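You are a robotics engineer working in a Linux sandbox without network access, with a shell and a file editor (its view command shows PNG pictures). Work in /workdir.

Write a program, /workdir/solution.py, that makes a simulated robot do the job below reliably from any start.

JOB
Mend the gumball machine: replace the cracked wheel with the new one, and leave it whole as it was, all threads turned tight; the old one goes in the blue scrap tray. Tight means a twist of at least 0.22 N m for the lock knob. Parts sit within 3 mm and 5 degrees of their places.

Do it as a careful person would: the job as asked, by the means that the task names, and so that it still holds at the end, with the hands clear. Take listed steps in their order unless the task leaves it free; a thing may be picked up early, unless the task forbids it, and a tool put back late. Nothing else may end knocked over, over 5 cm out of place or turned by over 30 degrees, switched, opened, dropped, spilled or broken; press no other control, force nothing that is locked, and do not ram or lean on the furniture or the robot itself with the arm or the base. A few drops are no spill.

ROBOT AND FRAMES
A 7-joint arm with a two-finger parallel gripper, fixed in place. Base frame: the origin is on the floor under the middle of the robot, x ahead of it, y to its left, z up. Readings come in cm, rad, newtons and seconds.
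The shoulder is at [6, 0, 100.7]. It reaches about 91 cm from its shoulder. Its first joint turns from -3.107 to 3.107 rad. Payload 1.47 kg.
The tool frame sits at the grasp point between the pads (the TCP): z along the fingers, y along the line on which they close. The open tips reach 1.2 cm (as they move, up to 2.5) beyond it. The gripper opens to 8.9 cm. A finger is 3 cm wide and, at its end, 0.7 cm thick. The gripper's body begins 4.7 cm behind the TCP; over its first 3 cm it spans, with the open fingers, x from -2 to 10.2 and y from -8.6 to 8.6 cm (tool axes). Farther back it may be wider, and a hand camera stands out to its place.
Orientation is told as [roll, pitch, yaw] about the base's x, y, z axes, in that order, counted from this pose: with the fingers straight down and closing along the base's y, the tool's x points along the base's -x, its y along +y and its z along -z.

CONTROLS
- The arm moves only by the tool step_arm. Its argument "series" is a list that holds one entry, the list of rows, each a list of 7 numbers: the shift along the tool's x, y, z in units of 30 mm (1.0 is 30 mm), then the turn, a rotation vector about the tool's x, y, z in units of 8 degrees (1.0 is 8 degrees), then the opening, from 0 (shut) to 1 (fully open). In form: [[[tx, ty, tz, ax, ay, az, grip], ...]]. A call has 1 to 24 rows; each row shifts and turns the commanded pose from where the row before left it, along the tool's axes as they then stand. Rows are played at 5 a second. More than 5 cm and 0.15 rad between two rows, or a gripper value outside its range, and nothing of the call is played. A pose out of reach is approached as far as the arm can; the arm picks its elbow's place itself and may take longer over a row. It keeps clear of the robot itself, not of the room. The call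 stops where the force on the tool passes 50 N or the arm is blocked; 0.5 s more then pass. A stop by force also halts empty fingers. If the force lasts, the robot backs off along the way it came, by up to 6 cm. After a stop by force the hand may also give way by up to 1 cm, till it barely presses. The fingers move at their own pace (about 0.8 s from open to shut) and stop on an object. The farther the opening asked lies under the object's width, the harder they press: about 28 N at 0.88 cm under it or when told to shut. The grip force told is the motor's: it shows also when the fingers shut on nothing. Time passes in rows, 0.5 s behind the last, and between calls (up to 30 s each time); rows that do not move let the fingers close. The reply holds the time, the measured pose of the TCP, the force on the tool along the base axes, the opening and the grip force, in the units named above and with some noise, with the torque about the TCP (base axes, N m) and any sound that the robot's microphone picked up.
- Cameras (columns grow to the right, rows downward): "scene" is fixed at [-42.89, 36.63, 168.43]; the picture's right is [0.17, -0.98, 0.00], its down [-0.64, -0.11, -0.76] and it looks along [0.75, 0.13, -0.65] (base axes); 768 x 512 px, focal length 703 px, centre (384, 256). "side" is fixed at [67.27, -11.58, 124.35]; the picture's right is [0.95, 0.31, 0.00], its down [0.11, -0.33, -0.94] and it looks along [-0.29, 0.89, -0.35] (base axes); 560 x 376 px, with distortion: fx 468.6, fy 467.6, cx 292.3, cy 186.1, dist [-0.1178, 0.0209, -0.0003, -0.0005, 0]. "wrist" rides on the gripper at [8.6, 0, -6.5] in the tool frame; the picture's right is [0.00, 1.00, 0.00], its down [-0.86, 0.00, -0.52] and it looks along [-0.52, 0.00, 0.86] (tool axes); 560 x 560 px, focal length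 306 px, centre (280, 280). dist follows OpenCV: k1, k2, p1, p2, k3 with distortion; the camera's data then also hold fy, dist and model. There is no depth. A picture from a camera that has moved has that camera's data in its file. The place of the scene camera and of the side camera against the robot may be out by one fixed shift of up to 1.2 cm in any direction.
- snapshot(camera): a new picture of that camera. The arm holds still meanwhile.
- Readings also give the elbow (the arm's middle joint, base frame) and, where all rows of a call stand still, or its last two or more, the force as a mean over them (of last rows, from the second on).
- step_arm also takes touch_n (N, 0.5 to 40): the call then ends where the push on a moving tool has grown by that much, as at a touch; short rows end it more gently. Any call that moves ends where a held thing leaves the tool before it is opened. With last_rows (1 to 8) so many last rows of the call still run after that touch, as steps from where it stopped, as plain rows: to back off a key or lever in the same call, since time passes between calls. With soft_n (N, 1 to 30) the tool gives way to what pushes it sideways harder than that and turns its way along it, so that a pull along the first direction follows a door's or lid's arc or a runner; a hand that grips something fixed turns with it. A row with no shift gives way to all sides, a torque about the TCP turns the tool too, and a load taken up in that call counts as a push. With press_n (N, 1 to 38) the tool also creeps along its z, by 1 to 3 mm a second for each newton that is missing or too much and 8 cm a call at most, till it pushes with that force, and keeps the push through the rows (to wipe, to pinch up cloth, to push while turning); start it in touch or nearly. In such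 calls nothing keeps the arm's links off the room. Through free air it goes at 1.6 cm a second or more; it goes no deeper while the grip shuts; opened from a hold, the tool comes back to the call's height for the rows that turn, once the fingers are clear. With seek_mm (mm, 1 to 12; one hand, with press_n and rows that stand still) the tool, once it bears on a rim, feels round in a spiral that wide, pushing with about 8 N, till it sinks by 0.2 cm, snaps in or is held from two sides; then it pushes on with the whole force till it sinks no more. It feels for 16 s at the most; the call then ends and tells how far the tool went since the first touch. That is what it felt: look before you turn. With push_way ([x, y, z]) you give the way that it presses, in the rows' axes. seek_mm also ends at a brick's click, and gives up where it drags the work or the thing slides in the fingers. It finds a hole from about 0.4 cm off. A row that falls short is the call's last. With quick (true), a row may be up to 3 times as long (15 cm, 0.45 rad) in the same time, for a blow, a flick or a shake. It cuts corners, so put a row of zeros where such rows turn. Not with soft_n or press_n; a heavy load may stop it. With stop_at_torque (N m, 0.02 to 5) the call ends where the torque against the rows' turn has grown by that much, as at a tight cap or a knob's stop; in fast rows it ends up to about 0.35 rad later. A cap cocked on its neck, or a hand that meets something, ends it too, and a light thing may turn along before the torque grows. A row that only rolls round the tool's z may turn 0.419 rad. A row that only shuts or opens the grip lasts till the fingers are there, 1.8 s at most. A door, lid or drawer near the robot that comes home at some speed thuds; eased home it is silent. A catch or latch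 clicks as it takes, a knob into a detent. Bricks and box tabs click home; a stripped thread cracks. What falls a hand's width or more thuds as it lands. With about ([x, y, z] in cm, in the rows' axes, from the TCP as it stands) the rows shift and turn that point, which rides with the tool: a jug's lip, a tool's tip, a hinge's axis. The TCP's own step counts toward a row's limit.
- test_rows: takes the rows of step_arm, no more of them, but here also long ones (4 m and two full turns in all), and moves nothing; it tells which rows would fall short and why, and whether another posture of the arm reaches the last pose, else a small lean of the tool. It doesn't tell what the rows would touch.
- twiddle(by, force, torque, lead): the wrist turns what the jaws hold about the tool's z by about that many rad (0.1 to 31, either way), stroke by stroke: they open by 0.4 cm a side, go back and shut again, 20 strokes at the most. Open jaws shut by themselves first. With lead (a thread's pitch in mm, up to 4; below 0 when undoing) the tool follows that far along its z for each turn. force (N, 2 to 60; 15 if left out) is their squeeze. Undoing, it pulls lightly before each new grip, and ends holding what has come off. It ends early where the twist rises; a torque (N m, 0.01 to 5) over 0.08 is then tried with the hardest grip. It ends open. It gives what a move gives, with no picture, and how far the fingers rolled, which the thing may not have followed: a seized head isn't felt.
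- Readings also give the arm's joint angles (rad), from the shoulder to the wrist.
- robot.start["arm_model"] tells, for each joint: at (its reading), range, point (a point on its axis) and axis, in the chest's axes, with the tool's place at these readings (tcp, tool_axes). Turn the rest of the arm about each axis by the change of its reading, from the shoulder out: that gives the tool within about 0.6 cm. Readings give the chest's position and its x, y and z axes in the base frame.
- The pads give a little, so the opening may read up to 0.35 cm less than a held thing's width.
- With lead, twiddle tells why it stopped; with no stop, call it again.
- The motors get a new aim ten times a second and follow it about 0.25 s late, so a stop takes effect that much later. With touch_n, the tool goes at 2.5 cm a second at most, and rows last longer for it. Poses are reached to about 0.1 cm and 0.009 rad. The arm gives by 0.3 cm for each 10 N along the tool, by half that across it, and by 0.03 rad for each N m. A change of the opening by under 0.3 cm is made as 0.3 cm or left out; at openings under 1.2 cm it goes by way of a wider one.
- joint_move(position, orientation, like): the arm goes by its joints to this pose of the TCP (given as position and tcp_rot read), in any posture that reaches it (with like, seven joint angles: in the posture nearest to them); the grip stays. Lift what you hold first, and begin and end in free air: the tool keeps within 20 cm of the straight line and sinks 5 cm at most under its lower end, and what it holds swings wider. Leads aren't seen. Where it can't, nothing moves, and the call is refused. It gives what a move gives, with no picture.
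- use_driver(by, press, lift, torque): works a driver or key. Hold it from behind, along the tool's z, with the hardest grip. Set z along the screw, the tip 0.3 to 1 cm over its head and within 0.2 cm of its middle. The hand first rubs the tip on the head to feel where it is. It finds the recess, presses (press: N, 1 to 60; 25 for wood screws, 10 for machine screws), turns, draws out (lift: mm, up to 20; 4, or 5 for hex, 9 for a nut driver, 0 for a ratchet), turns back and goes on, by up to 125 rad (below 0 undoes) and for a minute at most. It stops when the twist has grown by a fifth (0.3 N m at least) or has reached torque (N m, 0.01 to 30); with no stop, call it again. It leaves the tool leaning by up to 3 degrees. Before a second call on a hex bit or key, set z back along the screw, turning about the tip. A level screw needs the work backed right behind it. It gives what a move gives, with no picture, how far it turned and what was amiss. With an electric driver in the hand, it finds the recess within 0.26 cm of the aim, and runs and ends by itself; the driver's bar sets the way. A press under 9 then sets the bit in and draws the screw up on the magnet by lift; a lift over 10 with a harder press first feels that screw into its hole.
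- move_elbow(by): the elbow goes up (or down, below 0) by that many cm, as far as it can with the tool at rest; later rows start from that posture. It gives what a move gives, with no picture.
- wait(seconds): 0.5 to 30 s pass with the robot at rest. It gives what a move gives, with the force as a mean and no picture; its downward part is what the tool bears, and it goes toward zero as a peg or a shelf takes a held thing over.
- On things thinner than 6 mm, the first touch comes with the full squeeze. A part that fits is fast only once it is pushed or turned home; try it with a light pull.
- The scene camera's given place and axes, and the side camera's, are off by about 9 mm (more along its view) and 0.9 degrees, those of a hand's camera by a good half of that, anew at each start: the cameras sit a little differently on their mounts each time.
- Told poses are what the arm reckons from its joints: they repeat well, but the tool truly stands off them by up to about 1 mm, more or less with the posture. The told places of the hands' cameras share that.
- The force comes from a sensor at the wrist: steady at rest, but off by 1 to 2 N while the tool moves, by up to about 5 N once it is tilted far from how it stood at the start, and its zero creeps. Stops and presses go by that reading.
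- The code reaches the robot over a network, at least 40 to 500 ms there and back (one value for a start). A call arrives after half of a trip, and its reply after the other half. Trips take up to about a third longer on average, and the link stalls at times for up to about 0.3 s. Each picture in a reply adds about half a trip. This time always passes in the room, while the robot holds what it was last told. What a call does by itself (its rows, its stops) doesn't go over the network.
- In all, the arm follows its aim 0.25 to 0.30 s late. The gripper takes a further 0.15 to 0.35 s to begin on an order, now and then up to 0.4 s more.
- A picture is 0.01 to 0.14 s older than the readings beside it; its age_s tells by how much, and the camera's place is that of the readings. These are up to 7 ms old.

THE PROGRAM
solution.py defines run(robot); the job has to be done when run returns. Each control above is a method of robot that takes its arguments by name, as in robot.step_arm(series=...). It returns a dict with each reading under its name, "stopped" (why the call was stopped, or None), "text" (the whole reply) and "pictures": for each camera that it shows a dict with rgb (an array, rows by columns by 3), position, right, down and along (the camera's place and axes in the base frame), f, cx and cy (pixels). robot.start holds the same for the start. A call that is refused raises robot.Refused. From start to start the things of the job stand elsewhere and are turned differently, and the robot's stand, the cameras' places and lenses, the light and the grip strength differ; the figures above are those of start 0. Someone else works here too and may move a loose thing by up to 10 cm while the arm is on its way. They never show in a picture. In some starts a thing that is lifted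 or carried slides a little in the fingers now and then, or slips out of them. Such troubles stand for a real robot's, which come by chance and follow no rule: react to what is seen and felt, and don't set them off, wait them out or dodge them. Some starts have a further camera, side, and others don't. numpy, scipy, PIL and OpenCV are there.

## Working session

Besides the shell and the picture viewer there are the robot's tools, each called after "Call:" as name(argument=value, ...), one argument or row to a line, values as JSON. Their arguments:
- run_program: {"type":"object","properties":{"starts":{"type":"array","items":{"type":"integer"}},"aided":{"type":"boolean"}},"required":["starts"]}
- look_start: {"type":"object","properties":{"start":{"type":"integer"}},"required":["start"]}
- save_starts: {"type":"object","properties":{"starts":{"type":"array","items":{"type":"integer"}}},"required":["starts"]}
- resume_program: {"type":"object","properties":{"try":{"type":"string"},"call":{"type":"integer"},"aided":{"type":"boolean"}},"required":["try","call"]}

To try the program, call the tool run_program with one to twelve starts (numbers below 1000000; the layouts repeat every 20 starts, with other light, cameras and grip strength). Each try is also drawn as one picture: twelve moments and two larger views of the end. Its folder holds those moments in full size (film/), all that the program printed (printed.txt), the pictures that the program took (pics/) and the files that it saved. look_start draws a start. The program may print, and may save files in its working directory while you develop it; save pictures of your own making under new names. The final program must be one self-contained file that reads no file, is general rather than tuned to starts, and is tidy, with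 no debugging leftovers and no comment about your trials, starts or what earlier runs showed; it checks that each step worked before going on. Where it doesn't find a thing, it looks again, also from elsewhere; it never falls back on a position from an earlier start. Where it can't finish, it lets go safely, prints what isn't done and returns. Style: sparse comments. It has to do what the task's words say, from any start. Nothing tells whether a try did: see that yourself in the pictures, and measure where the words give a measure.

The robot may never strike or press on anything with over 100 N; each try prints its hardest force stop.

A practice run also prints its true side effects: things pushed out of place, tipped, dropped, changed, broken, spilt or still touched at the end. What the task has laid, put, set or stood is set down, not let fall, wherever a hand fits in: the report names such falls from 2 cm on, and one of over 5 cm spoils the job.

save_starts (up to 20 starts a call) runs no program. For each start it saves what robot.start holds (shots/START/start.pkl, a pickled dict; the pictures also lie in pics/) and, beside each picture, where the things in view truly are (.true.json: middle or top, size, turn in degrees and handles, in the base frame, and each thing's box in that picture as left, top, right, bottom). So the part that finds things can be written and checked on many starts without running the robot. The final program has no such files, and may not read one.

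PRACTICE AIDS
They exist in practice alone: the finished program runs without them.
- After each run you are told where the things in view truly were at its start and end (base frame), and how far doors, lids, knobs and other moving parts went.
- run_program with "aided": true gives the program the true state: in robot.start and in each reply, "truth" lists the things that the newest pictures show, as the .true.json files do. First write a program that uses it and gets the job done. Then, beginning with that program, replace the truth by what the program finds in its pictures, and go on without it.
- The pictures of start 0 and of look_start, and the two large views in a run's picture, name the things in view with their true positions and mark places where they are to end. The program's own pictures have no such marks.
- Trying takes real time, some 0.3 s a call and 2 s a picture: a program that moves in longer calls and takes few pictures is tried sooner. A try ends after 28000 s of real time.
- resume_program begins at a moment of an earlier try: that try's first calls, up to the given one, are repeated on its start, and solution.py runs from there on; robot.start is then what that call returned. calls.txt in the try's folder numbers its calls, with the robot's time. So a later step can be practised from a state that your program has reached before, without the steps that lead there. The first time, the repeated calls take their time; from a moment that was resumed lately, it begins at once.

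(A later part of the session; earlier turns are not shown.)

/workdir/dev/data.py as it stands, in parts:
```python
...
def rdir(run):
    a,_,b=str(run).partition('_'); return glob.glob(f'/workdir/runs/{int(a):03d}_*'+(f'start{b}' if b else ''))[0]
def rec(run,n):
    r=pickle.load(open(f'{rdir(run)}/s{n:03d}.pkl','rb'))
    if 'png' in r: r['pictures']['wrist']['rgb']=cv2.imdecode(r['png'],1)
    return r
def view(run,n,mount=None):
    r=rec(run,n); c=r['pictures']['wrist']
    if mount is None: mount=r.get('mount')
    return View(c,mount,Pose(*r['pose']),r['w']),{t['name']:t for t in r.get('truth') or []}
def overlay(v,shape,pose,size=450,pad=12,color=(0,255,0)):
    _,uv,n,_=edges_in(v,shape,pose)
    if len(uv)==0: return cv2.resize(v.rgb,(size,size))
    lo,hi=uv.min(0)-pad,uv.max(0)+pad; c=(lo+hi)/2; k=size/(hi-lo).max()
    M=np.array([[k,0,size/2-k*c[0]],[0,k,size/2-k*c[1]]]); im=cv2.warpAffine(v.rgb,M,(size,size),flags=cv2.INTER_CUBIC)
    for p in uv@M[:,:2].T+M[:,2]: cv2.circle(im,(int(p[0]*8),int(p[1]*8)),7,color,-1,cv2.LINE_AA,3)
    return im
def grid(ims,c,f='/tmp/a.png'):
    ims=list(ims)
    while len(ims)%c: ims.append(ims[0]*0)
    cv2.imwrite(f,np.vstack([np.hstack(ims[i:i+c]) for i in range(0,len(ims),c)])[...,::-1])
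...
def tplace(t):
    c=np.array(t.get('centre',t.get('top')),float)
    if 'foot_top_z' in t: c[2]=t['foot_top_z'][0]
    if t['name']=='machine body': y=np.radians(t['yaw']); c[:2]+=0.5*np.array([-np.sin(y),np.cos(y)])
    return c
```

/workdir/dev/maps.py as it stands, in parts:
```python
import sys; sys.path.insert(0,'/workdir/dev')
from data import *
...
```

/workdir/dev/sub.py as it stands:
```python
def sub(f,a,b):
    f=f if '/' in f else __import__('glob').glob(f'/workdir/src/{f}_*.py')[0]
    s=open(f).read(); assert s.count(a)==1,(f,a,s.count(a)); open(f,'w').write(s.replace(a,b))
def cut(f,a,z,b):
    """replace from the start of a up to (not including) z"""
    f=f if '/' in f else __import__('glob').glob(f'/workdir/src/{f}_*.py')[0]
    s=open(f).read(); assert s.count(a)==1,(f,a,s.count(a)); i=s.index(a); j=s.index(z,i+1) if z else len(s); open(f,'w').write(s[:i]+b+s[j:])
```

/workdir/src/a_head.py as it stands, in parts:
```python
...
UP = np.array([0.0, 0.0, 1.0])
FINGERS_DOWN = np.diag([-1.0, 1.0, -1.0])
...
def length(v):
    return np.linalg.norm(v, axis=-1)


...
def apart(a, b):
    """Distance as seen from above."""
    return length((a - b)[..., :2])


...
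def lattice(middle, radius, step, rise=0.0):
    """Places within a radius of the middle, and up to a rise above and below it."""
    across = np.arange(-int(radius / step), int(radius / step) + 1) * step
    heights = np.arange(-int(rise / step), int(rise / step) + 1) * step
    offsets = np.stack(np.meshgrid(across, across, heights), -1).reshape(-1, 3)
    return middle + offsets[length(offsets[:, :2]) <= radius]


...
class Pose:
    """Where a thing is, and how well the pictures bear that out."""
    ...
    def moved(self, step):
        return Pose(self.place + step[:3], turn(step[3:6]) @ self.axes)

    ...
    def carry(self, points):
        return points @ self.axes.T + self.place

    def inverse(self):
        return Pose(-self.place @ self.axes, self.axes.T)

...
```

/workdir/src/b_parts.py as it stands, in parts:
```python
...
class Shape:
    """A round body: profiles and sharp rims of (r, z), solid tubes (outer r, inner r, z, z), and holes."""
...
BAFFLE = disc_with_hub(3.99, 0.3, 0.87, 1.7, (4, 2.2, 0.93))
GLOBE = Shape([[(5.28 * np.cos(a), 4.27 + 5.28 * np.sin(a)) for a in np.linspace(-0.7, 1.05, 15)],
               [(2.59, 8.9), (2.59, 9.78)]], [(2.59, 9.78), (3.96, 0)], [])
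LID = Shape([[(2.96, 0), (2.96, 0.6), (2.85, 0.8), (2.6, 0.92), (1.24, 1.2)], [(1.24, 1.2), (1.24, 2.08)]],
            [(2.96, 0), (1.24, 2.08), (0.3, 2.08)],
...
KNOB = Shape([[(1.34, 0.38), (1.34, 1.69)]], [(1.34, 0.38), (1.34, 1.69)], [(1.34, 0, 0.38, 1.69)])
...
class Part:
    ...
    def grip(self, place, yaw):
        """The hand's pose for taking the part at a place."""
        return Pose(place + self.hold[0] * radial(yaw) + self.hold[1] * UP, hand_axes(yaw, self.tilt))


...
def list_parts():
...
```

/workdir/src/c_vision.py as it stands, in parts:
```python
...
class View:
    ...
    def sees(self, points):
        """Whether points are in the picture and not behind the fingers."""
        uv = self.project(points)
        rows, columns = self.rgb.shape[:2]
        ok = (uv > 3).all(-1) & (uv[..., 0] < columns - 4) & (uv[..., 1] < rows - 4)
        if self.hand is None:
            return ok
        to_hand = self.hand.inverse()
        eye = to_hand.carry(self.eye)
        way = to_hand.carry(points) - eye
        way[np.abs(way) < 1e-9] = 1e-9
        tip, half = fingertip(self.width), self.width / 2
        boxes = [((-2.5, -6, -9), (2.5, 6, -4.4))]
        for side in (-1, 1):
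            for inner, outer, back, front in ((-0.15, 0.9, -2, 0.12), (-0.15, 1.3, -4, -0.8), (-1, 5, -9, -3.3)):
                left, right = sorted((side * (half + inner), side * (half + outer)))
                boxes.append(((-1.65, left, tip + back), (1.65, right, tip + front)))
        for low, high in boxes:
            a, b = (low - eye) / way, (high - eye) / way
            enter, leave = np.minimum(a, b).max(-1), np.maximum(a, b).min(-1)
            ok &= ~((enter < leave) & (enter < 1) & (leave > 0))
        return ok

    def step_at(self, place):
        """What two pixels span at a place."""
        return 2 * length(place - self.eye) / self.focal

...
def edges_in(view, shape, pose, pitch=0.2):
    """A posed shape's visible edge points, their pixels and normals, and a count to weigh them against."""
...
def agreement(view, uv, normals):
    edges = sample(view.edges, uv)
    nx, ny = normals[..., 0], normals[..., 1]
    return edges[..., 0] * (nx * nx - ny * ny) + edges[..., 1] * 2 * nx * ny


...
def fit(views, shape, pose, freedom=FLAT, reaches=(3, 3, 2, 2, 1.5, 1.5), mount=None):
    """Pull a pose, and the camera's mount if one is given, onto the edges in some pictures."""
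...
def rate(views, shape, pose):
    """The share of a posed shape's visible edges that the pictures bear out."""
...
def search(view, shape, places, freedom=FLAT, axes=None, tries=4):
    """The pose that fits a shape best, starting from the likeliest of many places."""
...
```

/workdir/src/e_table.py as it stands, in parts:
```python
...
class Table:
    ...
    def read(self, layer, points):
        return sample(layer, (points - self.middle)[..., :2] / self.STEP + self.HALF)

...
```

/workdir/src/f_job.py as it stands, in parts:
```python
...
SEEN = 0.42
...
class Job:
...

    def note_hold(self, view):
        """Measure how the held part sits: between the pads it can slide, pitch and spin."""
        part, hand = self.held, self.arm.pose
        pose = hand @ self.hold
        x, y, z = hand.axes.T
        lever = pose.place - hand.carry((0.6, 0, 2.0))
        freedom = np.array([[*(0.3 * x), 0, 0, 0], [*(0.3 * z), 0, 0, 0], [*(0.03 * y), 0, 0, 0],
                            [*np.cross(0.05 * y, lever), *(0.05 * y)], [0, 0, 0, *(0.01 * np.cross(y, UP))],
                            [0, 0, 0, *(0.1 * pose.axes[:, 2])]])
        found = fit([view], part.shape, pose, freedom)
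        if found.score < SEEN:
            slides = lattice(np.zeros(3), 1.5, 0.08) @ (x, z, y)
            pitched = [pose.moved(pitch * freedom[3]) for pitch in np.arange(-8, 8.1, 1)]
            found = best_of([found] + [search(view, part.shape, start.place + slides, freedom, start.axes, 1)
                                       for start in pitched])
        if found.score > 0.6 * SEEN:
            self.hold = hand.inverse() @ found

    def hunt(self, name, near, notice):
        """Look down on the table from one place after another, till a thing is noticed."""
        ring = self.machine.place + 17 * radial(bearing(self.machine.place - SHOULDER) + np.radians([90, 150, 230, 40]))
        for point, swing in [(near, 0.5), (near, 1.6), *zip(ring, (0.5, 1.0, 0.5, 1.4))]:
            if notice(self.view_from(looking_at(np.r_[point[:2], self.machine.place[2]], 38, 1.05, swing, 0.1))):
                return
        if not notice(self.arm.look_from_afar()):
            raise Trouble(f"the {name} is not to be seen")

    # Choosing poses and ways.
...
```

Call:
resume_program(
  try="022_start10",
  call=26,
  aided=true,
)

```text
start 10: the program ran to its end; ended at 161 s after 139 calls; force stops 0; side effects: gm knob is still touched; picture: runs/030_start10/film.png
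truly, at the start (base frame, cm): new wheel middle [36.3, 62.8, 75.0], turned -57.0 degrees; baffle plate middle [46.0, 53.7, 81.5], turned -45.0 degrees; clear globe middle [46.0, 53.7, 85.9], turned -45.0 degrees; globe lid middle [46.0, 53.7, 91.3], turned -45.0 degrees; lock knob middle [46.0, 53.7, 93.4], turned -45.0 degrees; cracked wheel middle [46.0, 53.7, 79.6], turned -45.0 degrees; blue scrap tray top [29.6, 77.8, 74.4], turned -52.0 degrees; machine body middle [45.6, 53.4, 83.7], turned -45.0 degrees
truly, at the end (base frame, cm): new wheel middle [36.3, 62.8, 75.0], turned -57.0 degrees; baffle plate middle [45.9, 53.7, 81.5], turned -45.0 degrees; clear globe middle [45.9, 53.7, 85.9], turned -45.0 degrees; globe lid middle [46.0, 53.7, 91.3], turned -46.0 degrees; lock knob middle [46.0, 53.7, 93.4], turned -53.0 degrees; cracked wheel middle [45.9, 53.7, 79.6], turned -45.0 degrees; blue scrap tray top [29.6, 77.8, 74.4], turned -52.0 degrees; machine body middle [45.6, 53.4, 83.7], turned -45.0 degrees; blue scrap tray middle [29.6, 77.8, 75.1], turned -52.0 degrees; gumball machine leaflet middle [64.5, 86.3, 87.3], turned -58.0 degrees
```

```bash
cd /workdir && cat runs/030_start10/log.txt | cut -c1-350
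```

```text
  60  -15:5 -12:8 -9:7 -6:7 -3:10 0:8 3:10 5:13 8:12 8:9 8:15 9:13 11:15 13:20 16:19 18:18 21:18 23:23 25:26 28:26 31:33 33:38
  60   [45.99 53.77 95.34] F [ 3.  -1.6  0.4] T 0.38 w 2.65 27.9 k -78.0 m -45.0  
  83  33:13 33:17 33:18 34:18 34:22 34:30 34:24 34:32 35:33 35:28 35:28 35:24 35:20 35:21 36:21 36:17 36:14 36:13 36:14 36:16 36:39 36:37
  83   [46.01 53.76 95.41] F [ 0.7 -0.7  0.3] T 0.37 w 2.69 27.6 k -81.0 m -45.0  
 107  37:19 37:26 37:27 37:28 37:32 38:40 38:30 38:27 38:24 38:23 38:19 38:18 38:15 38:13 38:11 39:16 39:21 39:37 39:41 39:25 39:26 40:23
 107   [45.92 53.74 95.22] F [ 0.4 -0.4  0.2] T 0.23 w 2.69 27.8 k -85.0 m -46.0  
 130  40:30 40:32 40:33 40:29 40:28 41:24 41:21 41:18 41:19 41:16 41:13 41:13 41:17 41:24 41:39 41:31 42:25 42:26 42:27 42:27 42:26 42:27
 130   [45.97 53.72 95.32] F [ 0.1 -0.6  0.4] T 0.27 w 2.69 27.9 k -87.0 m -46.0  
 160  42:-16 42:-20 42:-23 42:-25 41:-29 41:-32 41:-32 41:-29 40:-27 40:-22 40:-24 40:-21 40:-19 40:-13 39:-6 39:-9 39:-12 39:-17 39:-34 37:-34 34:-31 31:-24 29:-23 26:-24 23:-21 20:-15 17:-15 14:-17 11:-15 8:-12
 160   [45.94 53.8  95.26] F [-2.8 -0.6  0.4] T -0.12 w 2.65 28.1 k -53.0 m -45.0  
```

```bash
cd /workdir && grep -h "see_seated\|release\|put_on\| take" runs/022_start6/log.txt runs/022_start10/log.txt | grep -A3 "baffle\|wheel" | grep -v "^--" | cut -c1-150 | sed 's/\[[0-9. ]*\] sc/sc/' | head -50; cat > /tmp/k.py <<'E'
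import sys; sys.path.insert(0,'/workdir/dev')
from data import *
ims=[]
for run,n in (('22_10',8),('22_10',9),('22_10',47),('22_6',8),('22_6',48),('22_6',49)):
    v,t=view(run,n); k=t['lock knob']; hand=v.hand
    loc=hand.inverse().carry(np.array(k['centre']))+(0,0,1.0)
    pose=hand@Pose(loc*(1,0,1),FINGERS_DOWN)
    x,y,z=hand.axes.T
    fr=np.array([[*(0.3*x),0,0,0],[*(0.3*z),0,0,0],[*(0.03*y),0,0,0]])
    f=fit([v],KNOB,pose,fr)
    _,uv,_,count=edges_in(v,KNOB,f)
    print(run,n,loc,'score at truth %.2f'%rate([v],KNOB,pose),'fit',(hand.inverse()@f).place,'%.2f'%f.score,len(uv),count)
    ims.append(overlay(v,KNOB,f,400,18))
grid(ims,3)
E
python3 /tmp/k.py
```

```text
 555   take baffle plate
 561    see_seated -> baffle plate sc 0.84 yaw -45 lean 0.0 ERR [-0.01  0.01 -0.06] (true yaw -45.0 tilt 0)
 588    release sc 0.00 yaw -33 lean 0.2 ERR [-0.25 -0.02  0.02] (true yaw -36.0 tilt 0) F [-0.1 -1.6  0.4]
 593   take cracked wheel
 598    see_seated -> cracked wheel sc 0.72 yaw 45 lean 0.0 ERR [-0.03 -0.01 -0.01] (true yaw -45.0 tilt 0)
 629    release sc 0.00 yaw 71 lean 0.1 ERR [-0.16 -0.16  0.04] (true yaw -18.0 tilt 0) F [-0.5 -1.   0.7]
 633   take new wheel
 664   put_on new wheel
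 688    release sc 0.00 yaw -75 lean 0.1 ERR [-0.09  0.08  0.03] (true yaw -165.0 tilt 0) F [ 1.3 -0.6  1.5]
 696    see_seated -> new wheel sc 0.73 yaw 45 lean 0.0 ERR [-0.1   0.1   0.05] (true yaw -165.0 tilt 0)
 696   take baffle plate
 711   put_on baffle plate
 737    release sc 0.00 yaw -52 lean 0.0 ERR [-0.04  0.   -0.03] (true yaw -52.0 tilt 0) F [-0.2 -0.7  0.2]
 744    see_seated -> baffle plate sc 0.80 yaw 38 lean 0.0 ERR [-0.08  0.01 -0.05] (true yaw -52.0 tilt 0)
 744   take globe
 761   put_on globe
 781    release sc 0.00 yaw -0 lean 0.1 ERR [-0.09 -0.03 -0.  ] (true yaw -45.0 tilt 0) F [-0.1 -0.2  0.8]
 363   take baffle plate
 368    see_seated -> baffle plate sc 0.84 yaw -45 lean 0.0 ERR [ 0.15  0.15 -0.1 ] (true yaw -45.0 tilt 0)
 392    release sc 0.00 yaw -38 lean 0.0 ERR [ 0.21  0.02 -0.04] (true yaw -38.0 tilt 0) F [0.6 0.3 1.2]
 396   take cracked wheel
 399    see_seated -> cracked wheel sc 0.71 yaw 45 lean 0.0 ERR [ 0.09  0.   -0.02] (true yaw -45.0 tilt 0)
 426    release sc 0.00 yaw 88 lean 0.1 ERR [ 0.15  0.09 -0.03] (true yaw -2.0 tilt 0) F [-0.1  0.1  1.2]
 430   take new wheel
 440   put_on new wheel
 463    release sc 0.00 yaw 49 lean 0.1 ERR [ 0.13  0.09 -0.06] (true yaw -41.0 tilt 0) F [ 0.  -0.4  1.6]
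 470    see_seated -> new wheel sc 0.71 yaw 49 lean 0.0 ERR [ 0.1   0.07 -0.03] (true yaw -41.0 tilt 0)
 470   take baffle plate
 481   put_on baffle plate
 503    release sc 0.00 yaw -45 lean 0.1 ERR [ 0.15  0.08 -0.07] (true yaw -45.0 tilt 0) F [ 0.  -0.5  2.4]
 510    see_seated -> baffle plate sc 0.76 yaw -45 lean 0.0 ERR [ 0.13  0.08 -0.06] (true yaw -45.0 tilt 0)
 510   take globe
 522   put_on globe
 541    release sc 0.00 yaw 0 lean 0.2 ERR [ 0.58  0.23 -0.01] (true yaw -49.0 tilt 8) F [ 0.5  0.2 -0.1]
22_10 8 [0.06 0.02 2.65] score at truth 0.19 fit [0.06 0.01 2.62] 0.24 35 55.3
22_10 9 [0.01 0.04 2.66] score at truth 0.17 fit [0.   0.   2.69] 0.19 35 55.3
22_10 47 [0.14 0.04 2.72] score at truth 0.23 fit [0.13 0.   2.71] 0.24 35 55.3
22_6 8 [ 0.03 -0.02  3.15] score at truth 0.08 fit [ 0.09 -0.01  3.24] 0.57 45 55.3
22_6 48 [-0.17 -0.02  2.7 ] score at truth 0.05 fit [-0.06 -0.    2.72] 0.37 35 55.3
22_6 49 [-0.13  0.01  2.67] score at truth 0.03 fit [-0.   -0.    2.67] 0.37 35 55.3
```

View /tmp/a.png

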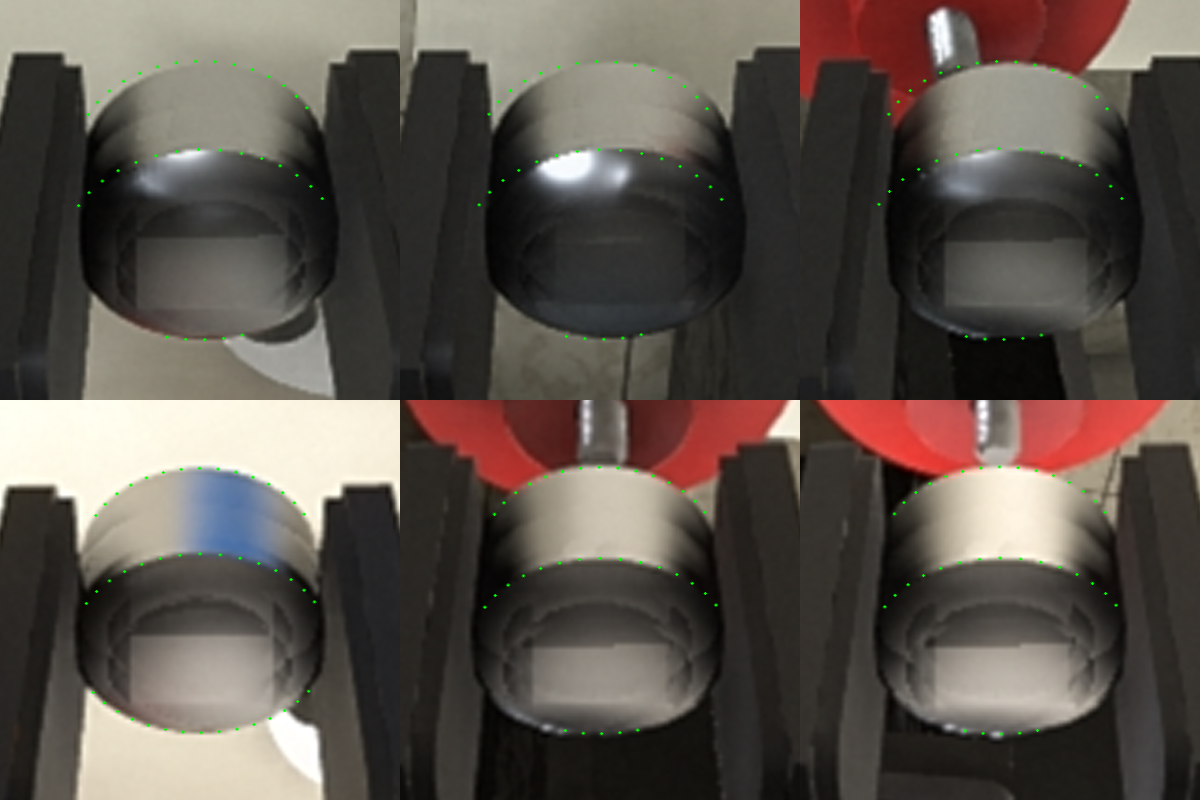

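```bash
cd /workdir && awk '$1>=510 && $1<=552' runs/022_start10/log.txt | cut -c1-190; grep -h "note_hold" runs/022_start*/log.txt | cut -c1-160 | sed 's/note_hold -> //'
```

```text
 510      look s34 [ 41.36  50.32 100.04] j [ 0.5  0.1  0.5  2.  -0.7  0.4 -2.2]
 510    note_machine -> True [46.13 53.84 73.91] sc 0.79 yaw -0 lean 0.0 ERR [ 0.18  0.08 -0.09] (true yaw -45.0 tilt 0)
 510    see_seated -> baffle plate [46.13 53.88 80.64] sc 0.76 yaw -45 lean 0.0 ERR [ 0.13  0.08 -0.06] (true yaw -45.0 tilt 0)
 510   take globe
 514      look s35 [13.28 75.38 89.22] j [ 1.1  1.   0.7  1.1 -0.8  0.9 -2.5]
 514    note_part -> True globe [14.26 77.91 73.91] sc 0.44 yaw 47 lean 0.0 ERR [ 0.16  0.21 -0.09] (true yaw 2.0 tilt 0)
 516      look s36 [14.08 77.52 89.7 ] j [ 1.1  1.   0.6  1.1 -0.8  0.8 -2.4]
 516    note_part -> True globe [14.13 77.8  73.91] sc 0.47 yaw 47 lean 0.0 ERR [ 0.03  0.1  -0.09] (true yaw 2.0 tilt 0)
 521    grasp -> True w 5.15 F [0.1 0.5 1. ] hold [ 3.48 -0.   10.79]
 522   put_on globe
 530      look s37 [ 42.86  52.49 105.83] j [ 0.6  0.4  0.6  1.4 -0.5  1.1 -2.3]
 530    note_machine -> True [46.1  53.81 73.91] sc 0.71 yaw -0 lean 0.0 ERR [ 0.14  0.06 -0.09] (true yaw -45.0 tilt 0)
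 530    note_hold -> hold [ 3.16  0.01 11.81] [43.81 52.92 93.65] sc 0.47 yaw 0 lean 0.2 ERR [ 0.71  0.32 -0.85] (true yaw -49.0 tilt 1)
 536      look s38 [45.24 53.35 95.45] j [ 0.6  0.5  0.5  1.5 -0.6  0.9 -2.2]
 536    note_hold -> hold [ 3.89  0.03 11.44] [45.44 53.47 83.37] sc 0.49 yaw 0 lean 6.9 ERR [-0.06 -0.03 -0.73] (true yaw -49.0 tilt 1)
 541    release [46.08 53.83 80.79] sc 0.00 yaw 0 lean 0.2 ERR [ 0.58  0.23 -0.01] (true yaw -49.0 tilt 8) F [ 0.5  0.2 -0.1]
 546      look s39 [ 43.19  52.65 100.01] j [ 0.6  0.4  0.6  1.5 -0.5  1.  -2.2]
 546    note_machine -> True [46.11 53.81 73.91] sc 0.70 yaw -0 lean 0.0 ERR [ 0.16  0.05 -0.09] (true yaw -45.0 tilt 0)
 546    see_seated -> globe [46.16 53.78 80.94] sc 0.65 yaw 0 lean 0.0 ERR [ 0.16  0.08 -0.06] (true yaw -50.0 tilt 0)
 546   take lid
 550      look s40 [31.67 54.18 88.86] j [ 0.6  0.4  0.6  1.8 -0.6  0.8 -2.1]
 550    note_part -> True lid [33.16 54.95 73.91] sc 0.84 yaw 27 lean 0.0 ERR [ 0.16  0.05 -0.09] (true yaw -18.0 tilt 0)
 239    hold [0.37 0.   2.22] [27.6  62.   79.53] sc 0.28 yaw -63 lean 20.5 ERR [-0.3   0.1   0.43] (true yaw -101.0 tilt 0)
 256    hold [-0.57  0.03  2.62] [47.75 38.37 77.7 ] sc 0.63 yaw -87 lean 16.0 ERR [ 0.15 -0.13  0.4 ] (true yaw -121.0 tilt 21)
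 273    hold [-0.61  0.01  2.55] [23.95 62.75 78.46] sc 0.66 yaw -67 lean 0.3 ERR [-0.05  0.05  0.66] (true yaw -103.0 tilt 37)
 290    hold [-1.09  0.03  2.9 ] [50.27 40.7  77.9 ] sc 0.64 yaw -77 lean 1.2 ERR [-0.03  0.1   0.3 ] (true yaw -107.0 tilt 32)
 319    hold [ 0.96 -0.02  3.94] [33.03 54.75 78.42] sc 0.78 yaw 27 lean 0.5 ERR [ 0.13  0.05 -0.08] (true yaw -18.0 tilt 0)
 354    hold [ 3.53 -0.02 10.81] [14.32 79.47 78.6 ] sc 0.51 yaw 47 lean 8.7 ERR [0.12 0.87 0.8 ] (true yaw 2.0 tilt 9)
 387    hold [1.45 0.02 2.97] [42.24 71.06 78.46] sc 0.82 yaw -38 lean 5.3 ERR [0.24 0.16 0.36] (true yaw -38.0 tilt 5)
 422    hold [ 1.71 -0.02  3.23] [29.83 78.01 78.81] sc 0.73 yaw 88 lean 0.4 ERR [0.13 0.11 0.01] (true yaw -2.0 tilt 0)
 445    hold [ 1.83 -0.    3.23] [41.22 50.31 94.58] sc 0.72 yaw 48 lean 0.6 ERR [ 0.12  0.11 -0.02] (true yaw -41.0 tilt 0)
 448     hold [ 1.82 -0.    3.26] [46.12 53.87 94.3 ] sc 0.72 yaw 49 lean 0.1 ERR [ 0.12  0.07 -0.  ] (true yaw -41.0 tilt 0)
 488    hold [ 1.48 -0.01  2.99] [41.17 50.29 94.59] sc 0.78 yaw -45 lean 0.4 ERR [ 0.17  0.09 -0.01] (true yaw -45.0 tilt 0)
 490     hold [ 1.47 -0.03  2.99] [46.11 53.82 94.29] sc 0.76 yaw -45 lean 0.1 ERR [ 0.21  0.12 -0.01] (true yaw -45.0 tilt 0)
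 530    hold [ 3.16  0.01 11.81] [43.81 52.92 93.65] sc 0.47 yaw 0 lean 0.2 ERR [ 0.71  0.32 -0.85] (true yaw -49.0 tilt 1)
 536    hold [ 3.89  0.03 11.44] [45.44 53.47 83.37] sc 0.49 yaw 0 lean 6.9 ERR [-0.06 -0.03 -0.73] (true yaw -49.0 tilt 1)
 563    hold [1.22 0.05 4.36] [43.63 53.23 94.13] sc 0.79 yaw 11 lean 3.6 ERR [0.03 0.03 0.13] (true yaw -33.0 tilt 3)
 565     hold [1.19 0.03 4.31] [46.03 53.83 94.37] sc 0.78 yaw 11 lean 0.3 ERR [ 0.13  0.03 -0.03] (true yaw -33.0 tilt 1)
 597    hold [ 1.65 -0.    3.45] [45.04 55.19 93.88] sc 0.29 yaw -85 lean 24.9 ERR [-1.06  1.09 -0.52] (true yaw -111.0 tilt 7)
 600     hold [0.26 0.   2.64] [47.1  53.66 95.69] sc 0.31 yaw -91 lean 23.7 ERR [ 0.3  -0.04  0.59] (true yaw -113.0 tilt 25)
 607     hold [0.26 0.01 2.57] [46.31 54.06 94.42] sc 0.26 yaw -89 lean 6.7 ERR [0.01 0.16 0.32] (true yaw -106.0 tilt 8)
 475    hold [ 0.07 -0.01  3.25] [16.16 55.14 79.  ] sc 0.58 yaw -59 lean 0.1 ERR [-0.04  0.04 -0.1 ] (true yaw -105.0 tilt 0)
 508    hold [0.96 0.05 3.91] [22.32 48.25 78.49] sc 0.80 yaw 14 lean 0.7 ERR [-0.18 -0.05 -0.01] (true yaw -31.0 tilt 0)
 545    hold [ 3.42 -0.   10.7 ] [40.21 58.16 78.52] sc 0.49 yaw 4 lean 0.3 ERR [-0.09 -0.04  0.02] (true yaw -41.0 tilt 0)
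 582    hold [1.61 0.03 2.93] [32.21 70.14 78.51] sc 0.54 yaw -33 lean 0.6 ERR [-0.19 -0.06  0.01] (true yaw -36.0 tilt 0)
 624    hold [1.82 0.02 3.22] [ 8.69 63.56 78.82] sc 0.62 yaw 71 lean 0.6 ERR [-0.21 -0.14  0.02] (true yaw -18.0 tilt 1)
 669    hold [ 1.78 -0.05  3.25] [31.61 47.95 94.56] sc 0.78 yaw -75 lean 0.4 ERR [-0.09  0.05  0.06] (true yaw -165.0 tilt 0)
 672     hold [ 1.76 -0.04  3.22] [35.29 43.16 94.39] sc 0.80 yaw -75 lean 0.0 ERR [-0.11  0.06  0.09] (true yaw -165.0 tilt 0)
 719    hold [1.41 0.04 3.07] [29.6  41.63 94.55] sc 0.65 yaw -49 lean 0.1 ERR [ 0.    0.03 -0.05] (true yaw -52.0 tilt 0)
 722     hold [1.43 0.04 3.03] [35.25 43.16 94.3 ] sc 0.68 yaw -52 lean 0.2 ERR [-0.05  0.06  0.  ] (true yaw -52.0 tilt 0)
 769    hold [ 3.48  0.   10.71] [32.16 42.42 94.6 ] sc 0.47 yaw -0 lean 0.2 ERR [-0.14  0.02 -0.  ] (true yaw -45.0 tilt 0)
 775    hold [ 3.47  0.02 10.68] [35.16 43.2  83.4 ] sc 0.44 yaw -0 lean 0.2 ERR [-0.14  0.   -0.  ] (true yaw -45.0 tilt 0)
 807    hold [0.98 0.05 3.99] [32.94 42.52 94.63] sc 0.85 yaw 0 lean 1.0 ERR [-0.16  0.02  0.03] (true yaw -45.0 tilt 0)
 810     hold [0.97 0.06 3.98] [35.25 43.2  94.33] sc 0.85 yaw 0 lean 0.1 ERR [-0.15  0.    0.03] (true yaw -45.0 tilt 1)
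 818     hold [0.97 0.07 3.97] [35.26 43.16 94.33] sc 0.86 yaw 0 lean 0.1 ERR [-0.14  0.06  0.03] (true yaw -45.0 tilt 1)
 870    hold [-0.54 -0.01  3.42] [35.7  42.79 93.78] sc 0.43 yaw -76 lean 4.9 ERR [ 0.3  -0.21 -0.72] (true yaw -121.0 tilt 1)
 873     hold [-0.44 -0.01  3.3 ] [35.24 43.22 94.5 ] sc 0.39 yaw -76 lean 0.7 ERR [ 0.34 -0.28 -0.4 ] (true yaw -121.0 tilt 5)
```

```bash
cd /workdir && cat > /tmp/k.py <<'E'
import sys; sys.path.insert(0,'/workdir/dev')
from data import *
ims=[]
for run,n in (('22_10',37),('22_10',38),('22_10',36),('22_6',40),('22_6',39),('22_10',39)):
    v,t=view(run,n); k=t['clear globe']; r=rec(run,n)
    off=r['machine']-tplace(t['machine body'])
    pose=Pose(np.array(k['centre'])-4.9*UP+off)
    f=fit([v],GLOBE,pose,np.diag([.1,.1,.1,.01,.01,.01]))
    print(run,n,f.place-pose.place,'%.2f'%f.score)
    ims.append(overlay(v,GLOBE,f,480,14))
grid(ims,3)
E
python3 /tmp/k.py
```

```text
22_10 37 [ 0.02 -0.01 -0.04] 0.47
22_10 38 [0.01 0.01 0.  ] 0.42
22_10 36 [-0.06  0.02  0.01] 0.51
22_6 40 [-0.02 -0.05 -0.02] 0.45
22_6 39 [ 0.01 -0.    0.03] 0.67
22_10 39 [-0.01  0.05  0.03] 0.69
```

View /tmp/a.png

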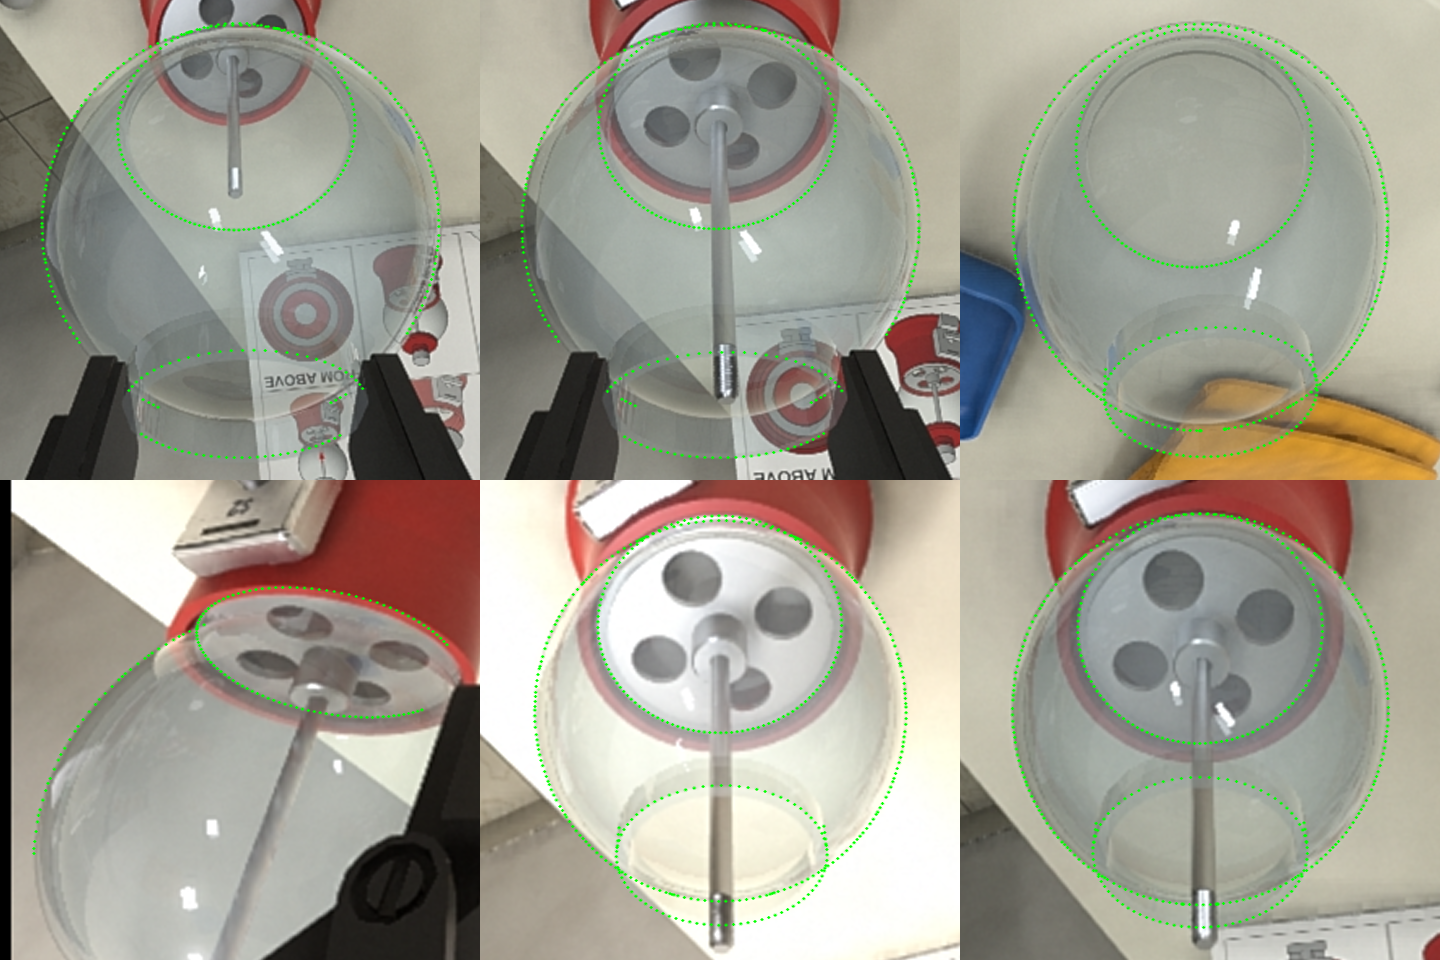

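```bash
cd /workdir && grep -n "globe" runs/022_start6/log.txt | grep -B1 "note_" | head -0; cat > /tmp/k.py <<'E'
import sys; sys.path.insert(0,'/workdir/dev')
from data import *
import glob,re
S=[]
for run in ('22_10','22_6'):
    for n in range(50):
        v,t=view(run,n); r=rec(run,n)
        if 'clear globe' not in t: continue
        k=t['clear globe']; c=np.array(k['centre'])
        if k['tilt']>1 or length(c-v.eye)>30 or abs(c[2]-85.9)<0.3: continue
        pose=Pose(c-4.9*UP)
        if not v.sees(c[None])[0]: continue
        f=fit([v],GLOBE,pose,np.diag([.15,.15,.1,.01,.01,.01]))
        if f.score>0.35: S.append((v,f)); print(run,n,c,'%.2f'%f.score,end=' | ')
print()
def sc(shape):
    return np.mean([np.mean(agreement(v,*edges_in(v,shape,f)[1:3])) for v,f in S])
print('sphere',[(round(r,2),round(sc(Shape([[(r*np.cos(a),4.27+r*np.sin(a)) for a in np.linspace(-0.7,1.05,15)]],[],[])),2)) for r in np.arange(4.85,5.4,0.04)])
for z in (0,0.15,0.3,0.45,0.6,0.8):
    print('ring z',z,np.array([sc(Shape([],[(r,z)],[])) for r in np.arange(3.6,4.25,0.05)]))
for z in (8.6,8.75,8.9,9.05,9.3,9.6,9.7,9.78,9.86):
    print('neck z',z,np.array([sc(Shape([],[(r,z)],[])) for r in np.arange(2.2,2.8,0.05)]))
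E
python3 /tmp/k.py
```

```text
22_10 18 [14.1 77.7 78.9] 0.52 | 22_10 35 [14.1 77.7 78.9] 0.47 | 22_10 36 [14.1 77.7 78.9] 0.53 | 22_10 38 [45.5 53.5 89.1] 0.43 | 22_6 14 [40.3 58.2 83.5] 0.45 | 22_6 15 [40.4 58.2 78.9] 0.53 | 22_6 23 [40.4 58.2 78.9] 0.49 | 22_6 25 [40.4 58.2 78.9] 0.49 | 22_6 26 [40.4 58.2 78.9] 0.50 | 22_6 30 [40.4 58.2 78.9] 0.44 | 22_6 35 [40.4 58.2 78.9] 0.42 | 22_6 36 [40.4 58.2 78.9] 0.54 | 22_6 37 [32.3 42.4 99.5] 0.43 | 22_6 38 [35.3 43.2 88.3] 0.43 | 
sphere [(np.float64(4.85), np.float64(0.55)), (np.float64(4.89), np.float64(0.56)), (np.float64(4.93), np.float64(0.6)), (np.float64(4.97), np.float64(0.61)), (np.float64(5.01), np.float64(0.65)), (np.float64(5.05), np.float64(0.64)), (np.float64(5.09), np.float64(0.62)), (np.float64(5.13), np.float64(0.57)), (np.float64(5.17), np.float64(0.54)), (np.float64(5.21), np.float64(0.57)), (np.float64(5.25), np.float64(0.57)), (np.float64(5.29), np.float64(0.58)), (np.float64(5.33), np.float64(0.48)), (np.float64(5.37), np.float64(0.35))]
ring z 0 [0.56 0.56 0.54 0.53 0.51 0.48 0.47 0.46 0.44 0.41 0.4  0.37 0.33]
ring z 0.15 [0.52 0.49 0.46 0.42 0.39 0.4  0.4  0.41 0.4  0.39 0.38 0.38 0.35]
ring z 0.3 [0.44 0.43 0.39 0.38 0.38 0.38 0.39 0.39 0.4  0.39 0.36 0.35 0.33]
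ring z 0.45 [0.42 0.44 0.43 0.39 0.39 0.39 0.38 0.39 0.37 0.36 0.35 0.32 0.3 ]
ring z 0.6 [0.39 0.44 0.42 0.41 0.41 0.41 0.39 0.38 0.38 0.35 0.32 0.3  0.29]
ring z 0.8 [0.36 0.37 0.43 0.44 0.4  0.39 0.38 0.35 0.34 0.33 0.31 0.28 0.27]
neck z 8.6 [nan nan nan nan nan nan nan nan nan nan nan nan]
neck z 8.75 [nan nan nan nan nan nan nan nan nan nan nan nan]
neck z 8.9 [nan nan nan nan nan nan nan nan nan nan nan nan]
neck z 9.05 [nan nan nan nan nan nan nan nan nan nan nan nan]
neck z 9.3 [nan nan nan nan nan nan nan nan nan nan nan nan]
neck z 9.6 [nan nan nan nan nan nan nan nan nan nan nan nan]
neck z 9.7 [nan nan nan nan nan nan nan nan nan nan nan nan]
neck z 9.78 [nan nan nan nan nan nan nan nan nan nan nan nan]
neck z 9.86 [nan nan nan nan nan nan nan nan nan nan nan nan]
numpy/_core/fromnumeric.py:3860: RuntimeWarning: Mean of empty slice.
  return _methods._mean(a, axis=axis, dtype=dtype,
numpy/_core/_methods.py:144: RuntimeWarning: invalid value encountered in scalar divide
  ret = ret.dtype.type(ret / rcount)
```

```bash
cd /workdir && python3 - <<'E'
s=open('/tmp/k.py').read()
s=s[:s.index("def sc(shape)")].replace("print(run,n,c,'%.2f'%f.score,end=' | ')","pass")+'''
def sc(shape): return np.mean([rate([v],shape,f) for v,f in S])
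print('sphere',np.arange(4.85,5.4,0.04),np.array([sc(Shape([[(r*np.cos(a),4.27+r*np.sin(a)) for a in np.linspace(-0.7,1.05,15)]],[],[])) for r in np.arange(4.85,5.4,0.04)]),sep='\\n')
print(' '*10,np.arange(3.4,4.15,0.06))
for z in (-0.1,0,0.15,0.3,0.45,0.6,0.8,1.0):
    print('ring %5.2f'%z,np.array([sc(Shape([],[(r,z)],[])) for r in np.arange(3.4,4.15,0.06)]))
print(' '*10,np.arange(2.2,2.8,0.05))
for z in (8.5,8.6,8.75,8.9,9.05,9.3,9.6,9.7,9.78,9.86):
    print('neck %5.2f'%z,np.array([sc(Shape([],[(r,z)],[])) for r in np.arange(2.2,2.8,0.05)]))
'''
exec(s)
E
```

```text
sphere
[4.85 4.89 4.93 4.97 5.01 5.05 5.09 5.13 5.17 5.21 5.25 5.29 5.33 5.37]
[0.39 0.42 0.48 0.5  0.5  0.48 0.48 0.44 0.41 0.47 0.51 0.51 0.38 0.3 ]
           [3.4  3.46 3.52 3.58 3.64 3.7  3.76 3.82 3.88 3.94 4.   4.06 4.12]
ring -0.10 [0.24 0.28 0.34 0.39 0.43 0.45 0.47 0.44 0.41 0.37 0.34 0.3  0.26]
ring  0.00 [0.28 0.34 0.38 0.41 0.44 0.44 0.44 0.41 0.4  0.39 0.35 0.32 0.3 ]
ring  0.15 [0.36 0.39 0.41 0.43 0.4  0.35 0.32 0.32 0.32 0.33 0.31 0.29 0.29]
ring  0.30 [0.29 0.35 0.39 0.36 0.34 0.3  0.29 0.31 0.33 0.31 0.31 0.3  0.27]
ring  0.45 [0.27 0.3  0.32 0.34 0.35 0.34 0.32 0.33 0.32 0.34 0.31 0.29 0.27]
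ring  0.60 [0.22 0.23 0.29 0.32 0.36 0.35 0.35 0.35 0.33 0.3  0.31 0.26 0.25]
ring  0.80 [0.18 0.19 0.21 0.28 0.29 0.34 0.34 0.32 0.32 0.28 0.27 0.28 0.24]
ring  1.00 [0.18 0.18 0.19 0.21 0.25 0.26 0.27 0.28 0.26 0.27 0.26 0.24 0.23]
           [2.2  2.25 2.3  2.35 2.4  2.45 2.5  2.55 2.6  2.65 2.7  2.75]
neck  8.50 [0.14 0.15 0.19 0.21 0.23 0.24 0.24 0.25 0.24 0.23 0.25 0.26]
neck  8.60 [0.2  0.21 0.25 0.3  0.33 0.32 0.28 0.28 0.28 0.27 0.24 0.2 ]
neck  8.75 [0.33 0.35 0.33 0.3  0.31 0.34 0.36 0.35 0.27 0.2  0.16 0.16]
neck  8.90 [0.25 0.26 0.28 0.28 0.24 0.22 0.22 0.23 0.26 0.29 0.25 0.19]
neck  9.05 [0.16 0.15 0.15 0.16 0.18 0.2  0.2  0.2  0.18 0.18 0.18 0.19]
neck  9.30 [0.17 0.16 0.14 0.13 0.11 0.12 0.12 0.13 0.13 0.14 0.14 0.14]
neck  9.60 [0.19 0.18 0.17 0.18 0.2  0.21 0.2  0.19 0.19 0.21 0.22 0.22]
neck  9.70 [0.23 0.27 0.27 0.26 0.27 0.28 0.3  0.29 0.26 0.25 0.25 0.23]
neck  9.78 [0.27 0.35 0.37 0.29 0.22 0.2  0.25 0.36 0.42 0.32 0.22 0.15]
neck  9.86 [0.21 0.22 0.26 0.31 0.33 0.31 0.28 0.24 0.23 0.22 0.19 0.16]
```

```bash
cd /workdir && cat > /tmp/k2.py <<'E'
s=open('/tmp/k.py').read()
exec(s[:s.index("def sc(shape)")].replace("print(run,n,c,'%.2f'%f.score,end=' | ')","S[-1]+=(run,n,bool(r['held']) and r['held'][0]=='globe')").replace("if f.score>0.35: S.append((v,f)); ","if f.score>0.35: S.append((v,f)); "))
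def ball(r,lo=-0.7,hi=1.05): return [(r*np.cos(a),4.27+r*np.sin(a)) for a in np.linspace(lo,hi,15)]
neck=[(2.59,8.9),(2.59,9.78)]
M={'old':GLOBE,
 'two':Shape([ball(5.27),ball(4.99),neck],[(2.59,9.78),(2.28,9.78),(3.96,0),(3.72,0)],[]),
 'two2':Shape([ball(5.27),ball(4.99),neck],[(2.59,9.78),(2.28,9.78),(3.74,-0.03)],[]),
 'two3':Shape([ball(5.27),ball(4.99),neck],[(2.59,9.78),(3.74,-0.03)],[])}
for name,shape in M.items():
    out=[]
    for v,f,run,n,held in S:
        if held:
            hand=v.hand; x,y,z=hand.axes.T; lever=f.place-hand.carry((0.6,0,2.0))
            fr=np.array([[*(0.3*x),0,0,0],[*(0.3*z),0,0,0],[*(0.06*y),0,0,0],[*np.cross(0.05*y,lever),*(0.05*y)]])
            t=fit([v],shape,f,fr)
            slides=lattice(np.zeros(3),1.5,0.08)@(x,z,y)
            c=[search(v,shape,st.place+slides,fr,st.axes,1) for st in [f.moved(p*fr[3]) for p in np.arange(-4,4.1,1)]]
            fal=max([p.score for p in c if length(p.place-t.place)>0.4]+[0])
            out.append('H%.2f/%.2f'%(t.score,fal))
        else:
            pl=lattice(f.place*(1,1,0)+(0,0,f.place[2]),13,v.step_at(f.place))
            t=search(v,shape,pl); fal=search(v,shape,pl[apart(pl,f.place)>4])
            out.append('%.2f/%.2f%s'%(t.score,fal.score,'!' if apart(t.place,f.place)>0.25 else ''))
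    print(name,*out)
E
python3 /tmp/k2.py
```

```text
old 0.51/0.18 0.47/0.21 0.52/0.19 H0.45/0.49 H0.45/0.50 0.49/0.14 0.44/0.23 0.48/0.30 0.47/0.25 0.48/0.20 0.43/0.17 0.54/0.15 H0.47/0.53 H0.43/0.47
two 0.51/0.15 0.46/0.20 0.52/0.18 H0.47/0.43 H0.45/0.44 0.48/0.14 0.50/0.23 0.51/0.28 0.50/0.25! 0.50/0.18 0.45/0.12 0.49/0.15 H0.47/0.43 H0.46/0.41
two2 0.55/0.19 0.49/0.20 0.56/0.21 H0.52/0.49 H0.47/0.47 0.50/0.15 0.45/0.22 0.52/0.19 0.44/0.20 0.55/0.22 0.50/0.14 0.52/0.16 H0.52/0.45 H0.50/0.49
two3 0.56/0.19 0.51/0.19 0.57/0.20 H0.54/0.54 H0.47/0.51 0.53/0.16 0.53/0.26 0.54/0.21 0.52/0.24 0.52/0.18 0.50/0.14 0.55/0.16 H0.50/0.50 H0.48/0.52
```

```bash
cd /workdir && cp -r src /tmp/src_022 && cat > /tmp/ed.py <<'E'
import sys; sys.path.insert(0,'dev')
from sub import *
cut('b','GLOBE = Shape','LID = Shape','''GLOBE = Shape([[(r * np.cos(a), 4.27 + r * np.sin(a)) for a in np.linspace(-0.7, 1.05, 15)] for r in (5.27, 4.99)]
              + [[(2.59, 8.9), (2.59, 9.78)]], [(2.59, 9.78), (2.28, 9.78), (3.96, 0), (3.72, 0)], [])
''')
sub('c',"((-0.15, 0.9, -2, 0.12), (-0.15, 1.3, -4, -0.8), (-1, 5, -9, -3.3))","((-0.08, 0.9, -2, 0.12), (-0.08, 1.3, -4.2, -0.8), (-1, 5, -9, -4.0))")
cut('f','    def note_hold(','    def hunt(','''    def note_hold(self, view):
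        """Measure how the held part sits: between the pads it can slide, mostly downward, and pitch."""
        part, hand = self.held, self.arm.pose
        was = hand @ self.hold
        x, y, z = hand.axes.T
        lever = was.place - hand.carry((0.6, 0, 2.0))
        freedom = np.array([[*(0.15 * x), 0, 0, 0], [*(0.2 * z), 0, 0, 0], [*(0.08 * y), 0, 0, 0],
                            [*np.cross(0.02 * y, lever), *(0.02 * y)], [0, 0, 0, *(0.01 * np.cross(y, UP))],
                            [0, 0, 0, *(0.05 * was.axes[:, 2])]])

        def worth(pose):
            slide = pose.carry(part.height * UP) - was.carry(part.height * UP)
            return (pose.score - 0.12 * abs(slide[2]) - 0.3 * length(slide[:2])
                    - 0.5 * length(pose.axes[:, 2] - was.axes[:, 2]))

        poses = [fit([view], part.shape, was, freedom)]
        if poses[0].score < 0.6:
            slides = lattice(np.zeros(3), 0.4, 0.08) @ (x, z, y)
            for pitch in (0, -3, 3, -6, 6, -10, 10, -15, 15):
                start = was.moved(pitch * freedom[3])
                poses += [search(view, part.shape, start.place + slides - drop * UP, freedom, start.axes, 1)
                          for drop in (0.3, 0.9)]
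        best = max(poses, key=worth)
        if best.score > 0.6 * SEEN:
            self.hold = hand.inverse() @ best

''')
E
python3 /tmp/ed.py && cat > /tmp/k3.py <<'E'
import sys,time; sys.path.insert(0,'/workdir/dev')
from data import *
import types
N={'lid':'globe lid','globe':'clear globe'}
parts={p.name:p for p in list_parts()}
for run in sys.argv[1:]:
  for f in sorted(glob.glob(rdir(run)+'/s*.pkl')):
    n=int(f[-7:-4]); r=rec(run,n)
    if not r['held']: continue
    name=r['held'][0]; part=parts[name]; v,t=view(run,n); k=t.get(N.get(name,name))
    if not k: continue
    hand=v.hand
    off=r['machine']-tplace(t['machine body']) if 'machine body' in t else 0
    nominal=part.grip(np.zeros(3),0).inverse()
    if part.shape.holes: nominal.axes=r['held'][2]
    j=types.SimpleNamespace(held=part,hold=nominal,arm=types.SimpleNamespace(pose=hand))
    t0=time.time(); Job.note_hold(j,v); p=hand@j.hold
    print(run,n,name,'d',j.hold.place-nominal.place,'sc %.2f'%rate([v],part.shape,p),'ERR',p.carry(part.height/2*UP)-np.array(k['centre'])-off,'lean %.0f/%s'%(np.degrees(p.lean),k['tilt']),'%.1fs'%(time.time()-t0))
E
python3 /tmp/k3.py 22_10 22_6 | grep -v "wheel\|baffle"
```

```text
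22_10 8 lock knob d [-0.06  0.08 -0.07] sc 0.57 ERR [-0.01 -0.02  0.01] lean 1/0 0.2s
22_10 9 lock knob d [-0.03  0.08 -0.05] sc 0.42 ERR [-0.12 -0.01 -0.  ] lean 21/21 0.2s
22_10 10 lock knob d [-0.51  0.02  0.35] sc 0.33 ERR [-0.05 -0.05 -0.57] lean 37/37 0.2s
22_10 11 lock knob d [-0.77  0.07  0.18] sc 0.48 ERR [-0.05  0.   -0.29] lean 26/32 0.2s
22_10 14 lid d [ 0.05 -0.02 -0.04] sc 0.74 ERR [-0.02 -0.01  0.05] lean 0/0 0.0s
22_10 17 globe d [ 0.02 -0.02  0.  ] sc 0.47 ERR [-0.12  0.04  0.08] lean 9/9 0.9s
22_10 37 globe d [-0.03  0.01  0.03] sc 0.46 ERR [-0.01 -0.02  0.1 ] lean 0/1 0.9s
22_10 38 globe d [0.01 0.03 0.13] sc 0.48 ERR [ 0.01 -0.01 -0.09] lean 0/1 0.9s
22_10 42 lid d [0.3  0.06 0.38] sc 0.78 ERR [-0.06  0.01  0.07] lean 3/3 0.3s
22_10 43 lid d [0.28 0.03 0.34] sc 0.77 ERR [ 0.   -0.04  0.01] lean 0/1 0.3s
22_10 47 lock knob d [0.03 0.06 0.01] sc 0.40 ERR [-0.04 -0.11  0.  ] lean 7/7 0.2s
22_10 48 lock knob d [ 0.09  0.09 -0.02] sc 0.63 ERR [-0.01 -0.05  0.04] lean 25/25 0.0s
22_10 49 lock knob d [ 0.01  0.07 -0.04] sc 0.42 ERR [ 0.03 -0.09  0.02] lean 7/8 0.2s
22_6 8 lock knob d [ 0.07 -0.01  0.45] sc 0.66 ERR [ 0.02  0.   -0.05] lean 0/0 0.2s
22_6 11 lid d [ 0.05  0.07 -0.07] sc 0.82 ERR [-0.08 -0.05 -0.  ] lean 0/0 0.0s
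22_6 14 globe d [ 0.01 -0.01 -0.05] sc 0.53 ERR [ 0.04 -0.07 -0.06] lean 1/0 1.0s
22_6 37 globe d [ 0.04 -0.01 -0.05] sc 0.50 ERR [-0.11 -0.02  0.03] lean 0/0 0.9s
22_6 38 globe d [ 0.04  0.01 -0.05] sc 0.48 ERR [-0.07  0.01 -0.  ] lean 1/0 0.9s
22_6 42 lid d [0.06 0.06 0.02] sc 0.83 ERR [-0.14 -0.01  0.03] lean 1/0 0.0s
22_6 43 lid d [0.06 0.06 0.01] sc 0.84 ERR [-0.13 -0.02  0.03] lean 0/1 0.0s
22_6 44 lid d [ 0.06  0.07 -0.  ] sc 0.83 ERR [-0.11  0.04  0.03] lean 0/1 0.0s
22_6 48 lock knob d [-0.02 -0.01 -0.1 ] sc 0.53 ERR [-0.03  0.09  0.05] lean 0/1 0.2s
22_6 49 lock knob d [ 0.   -0.02 -0.12] sc 0.54 ERR [-0.07  0.05  0.03] lean 5/5 0.2s
```

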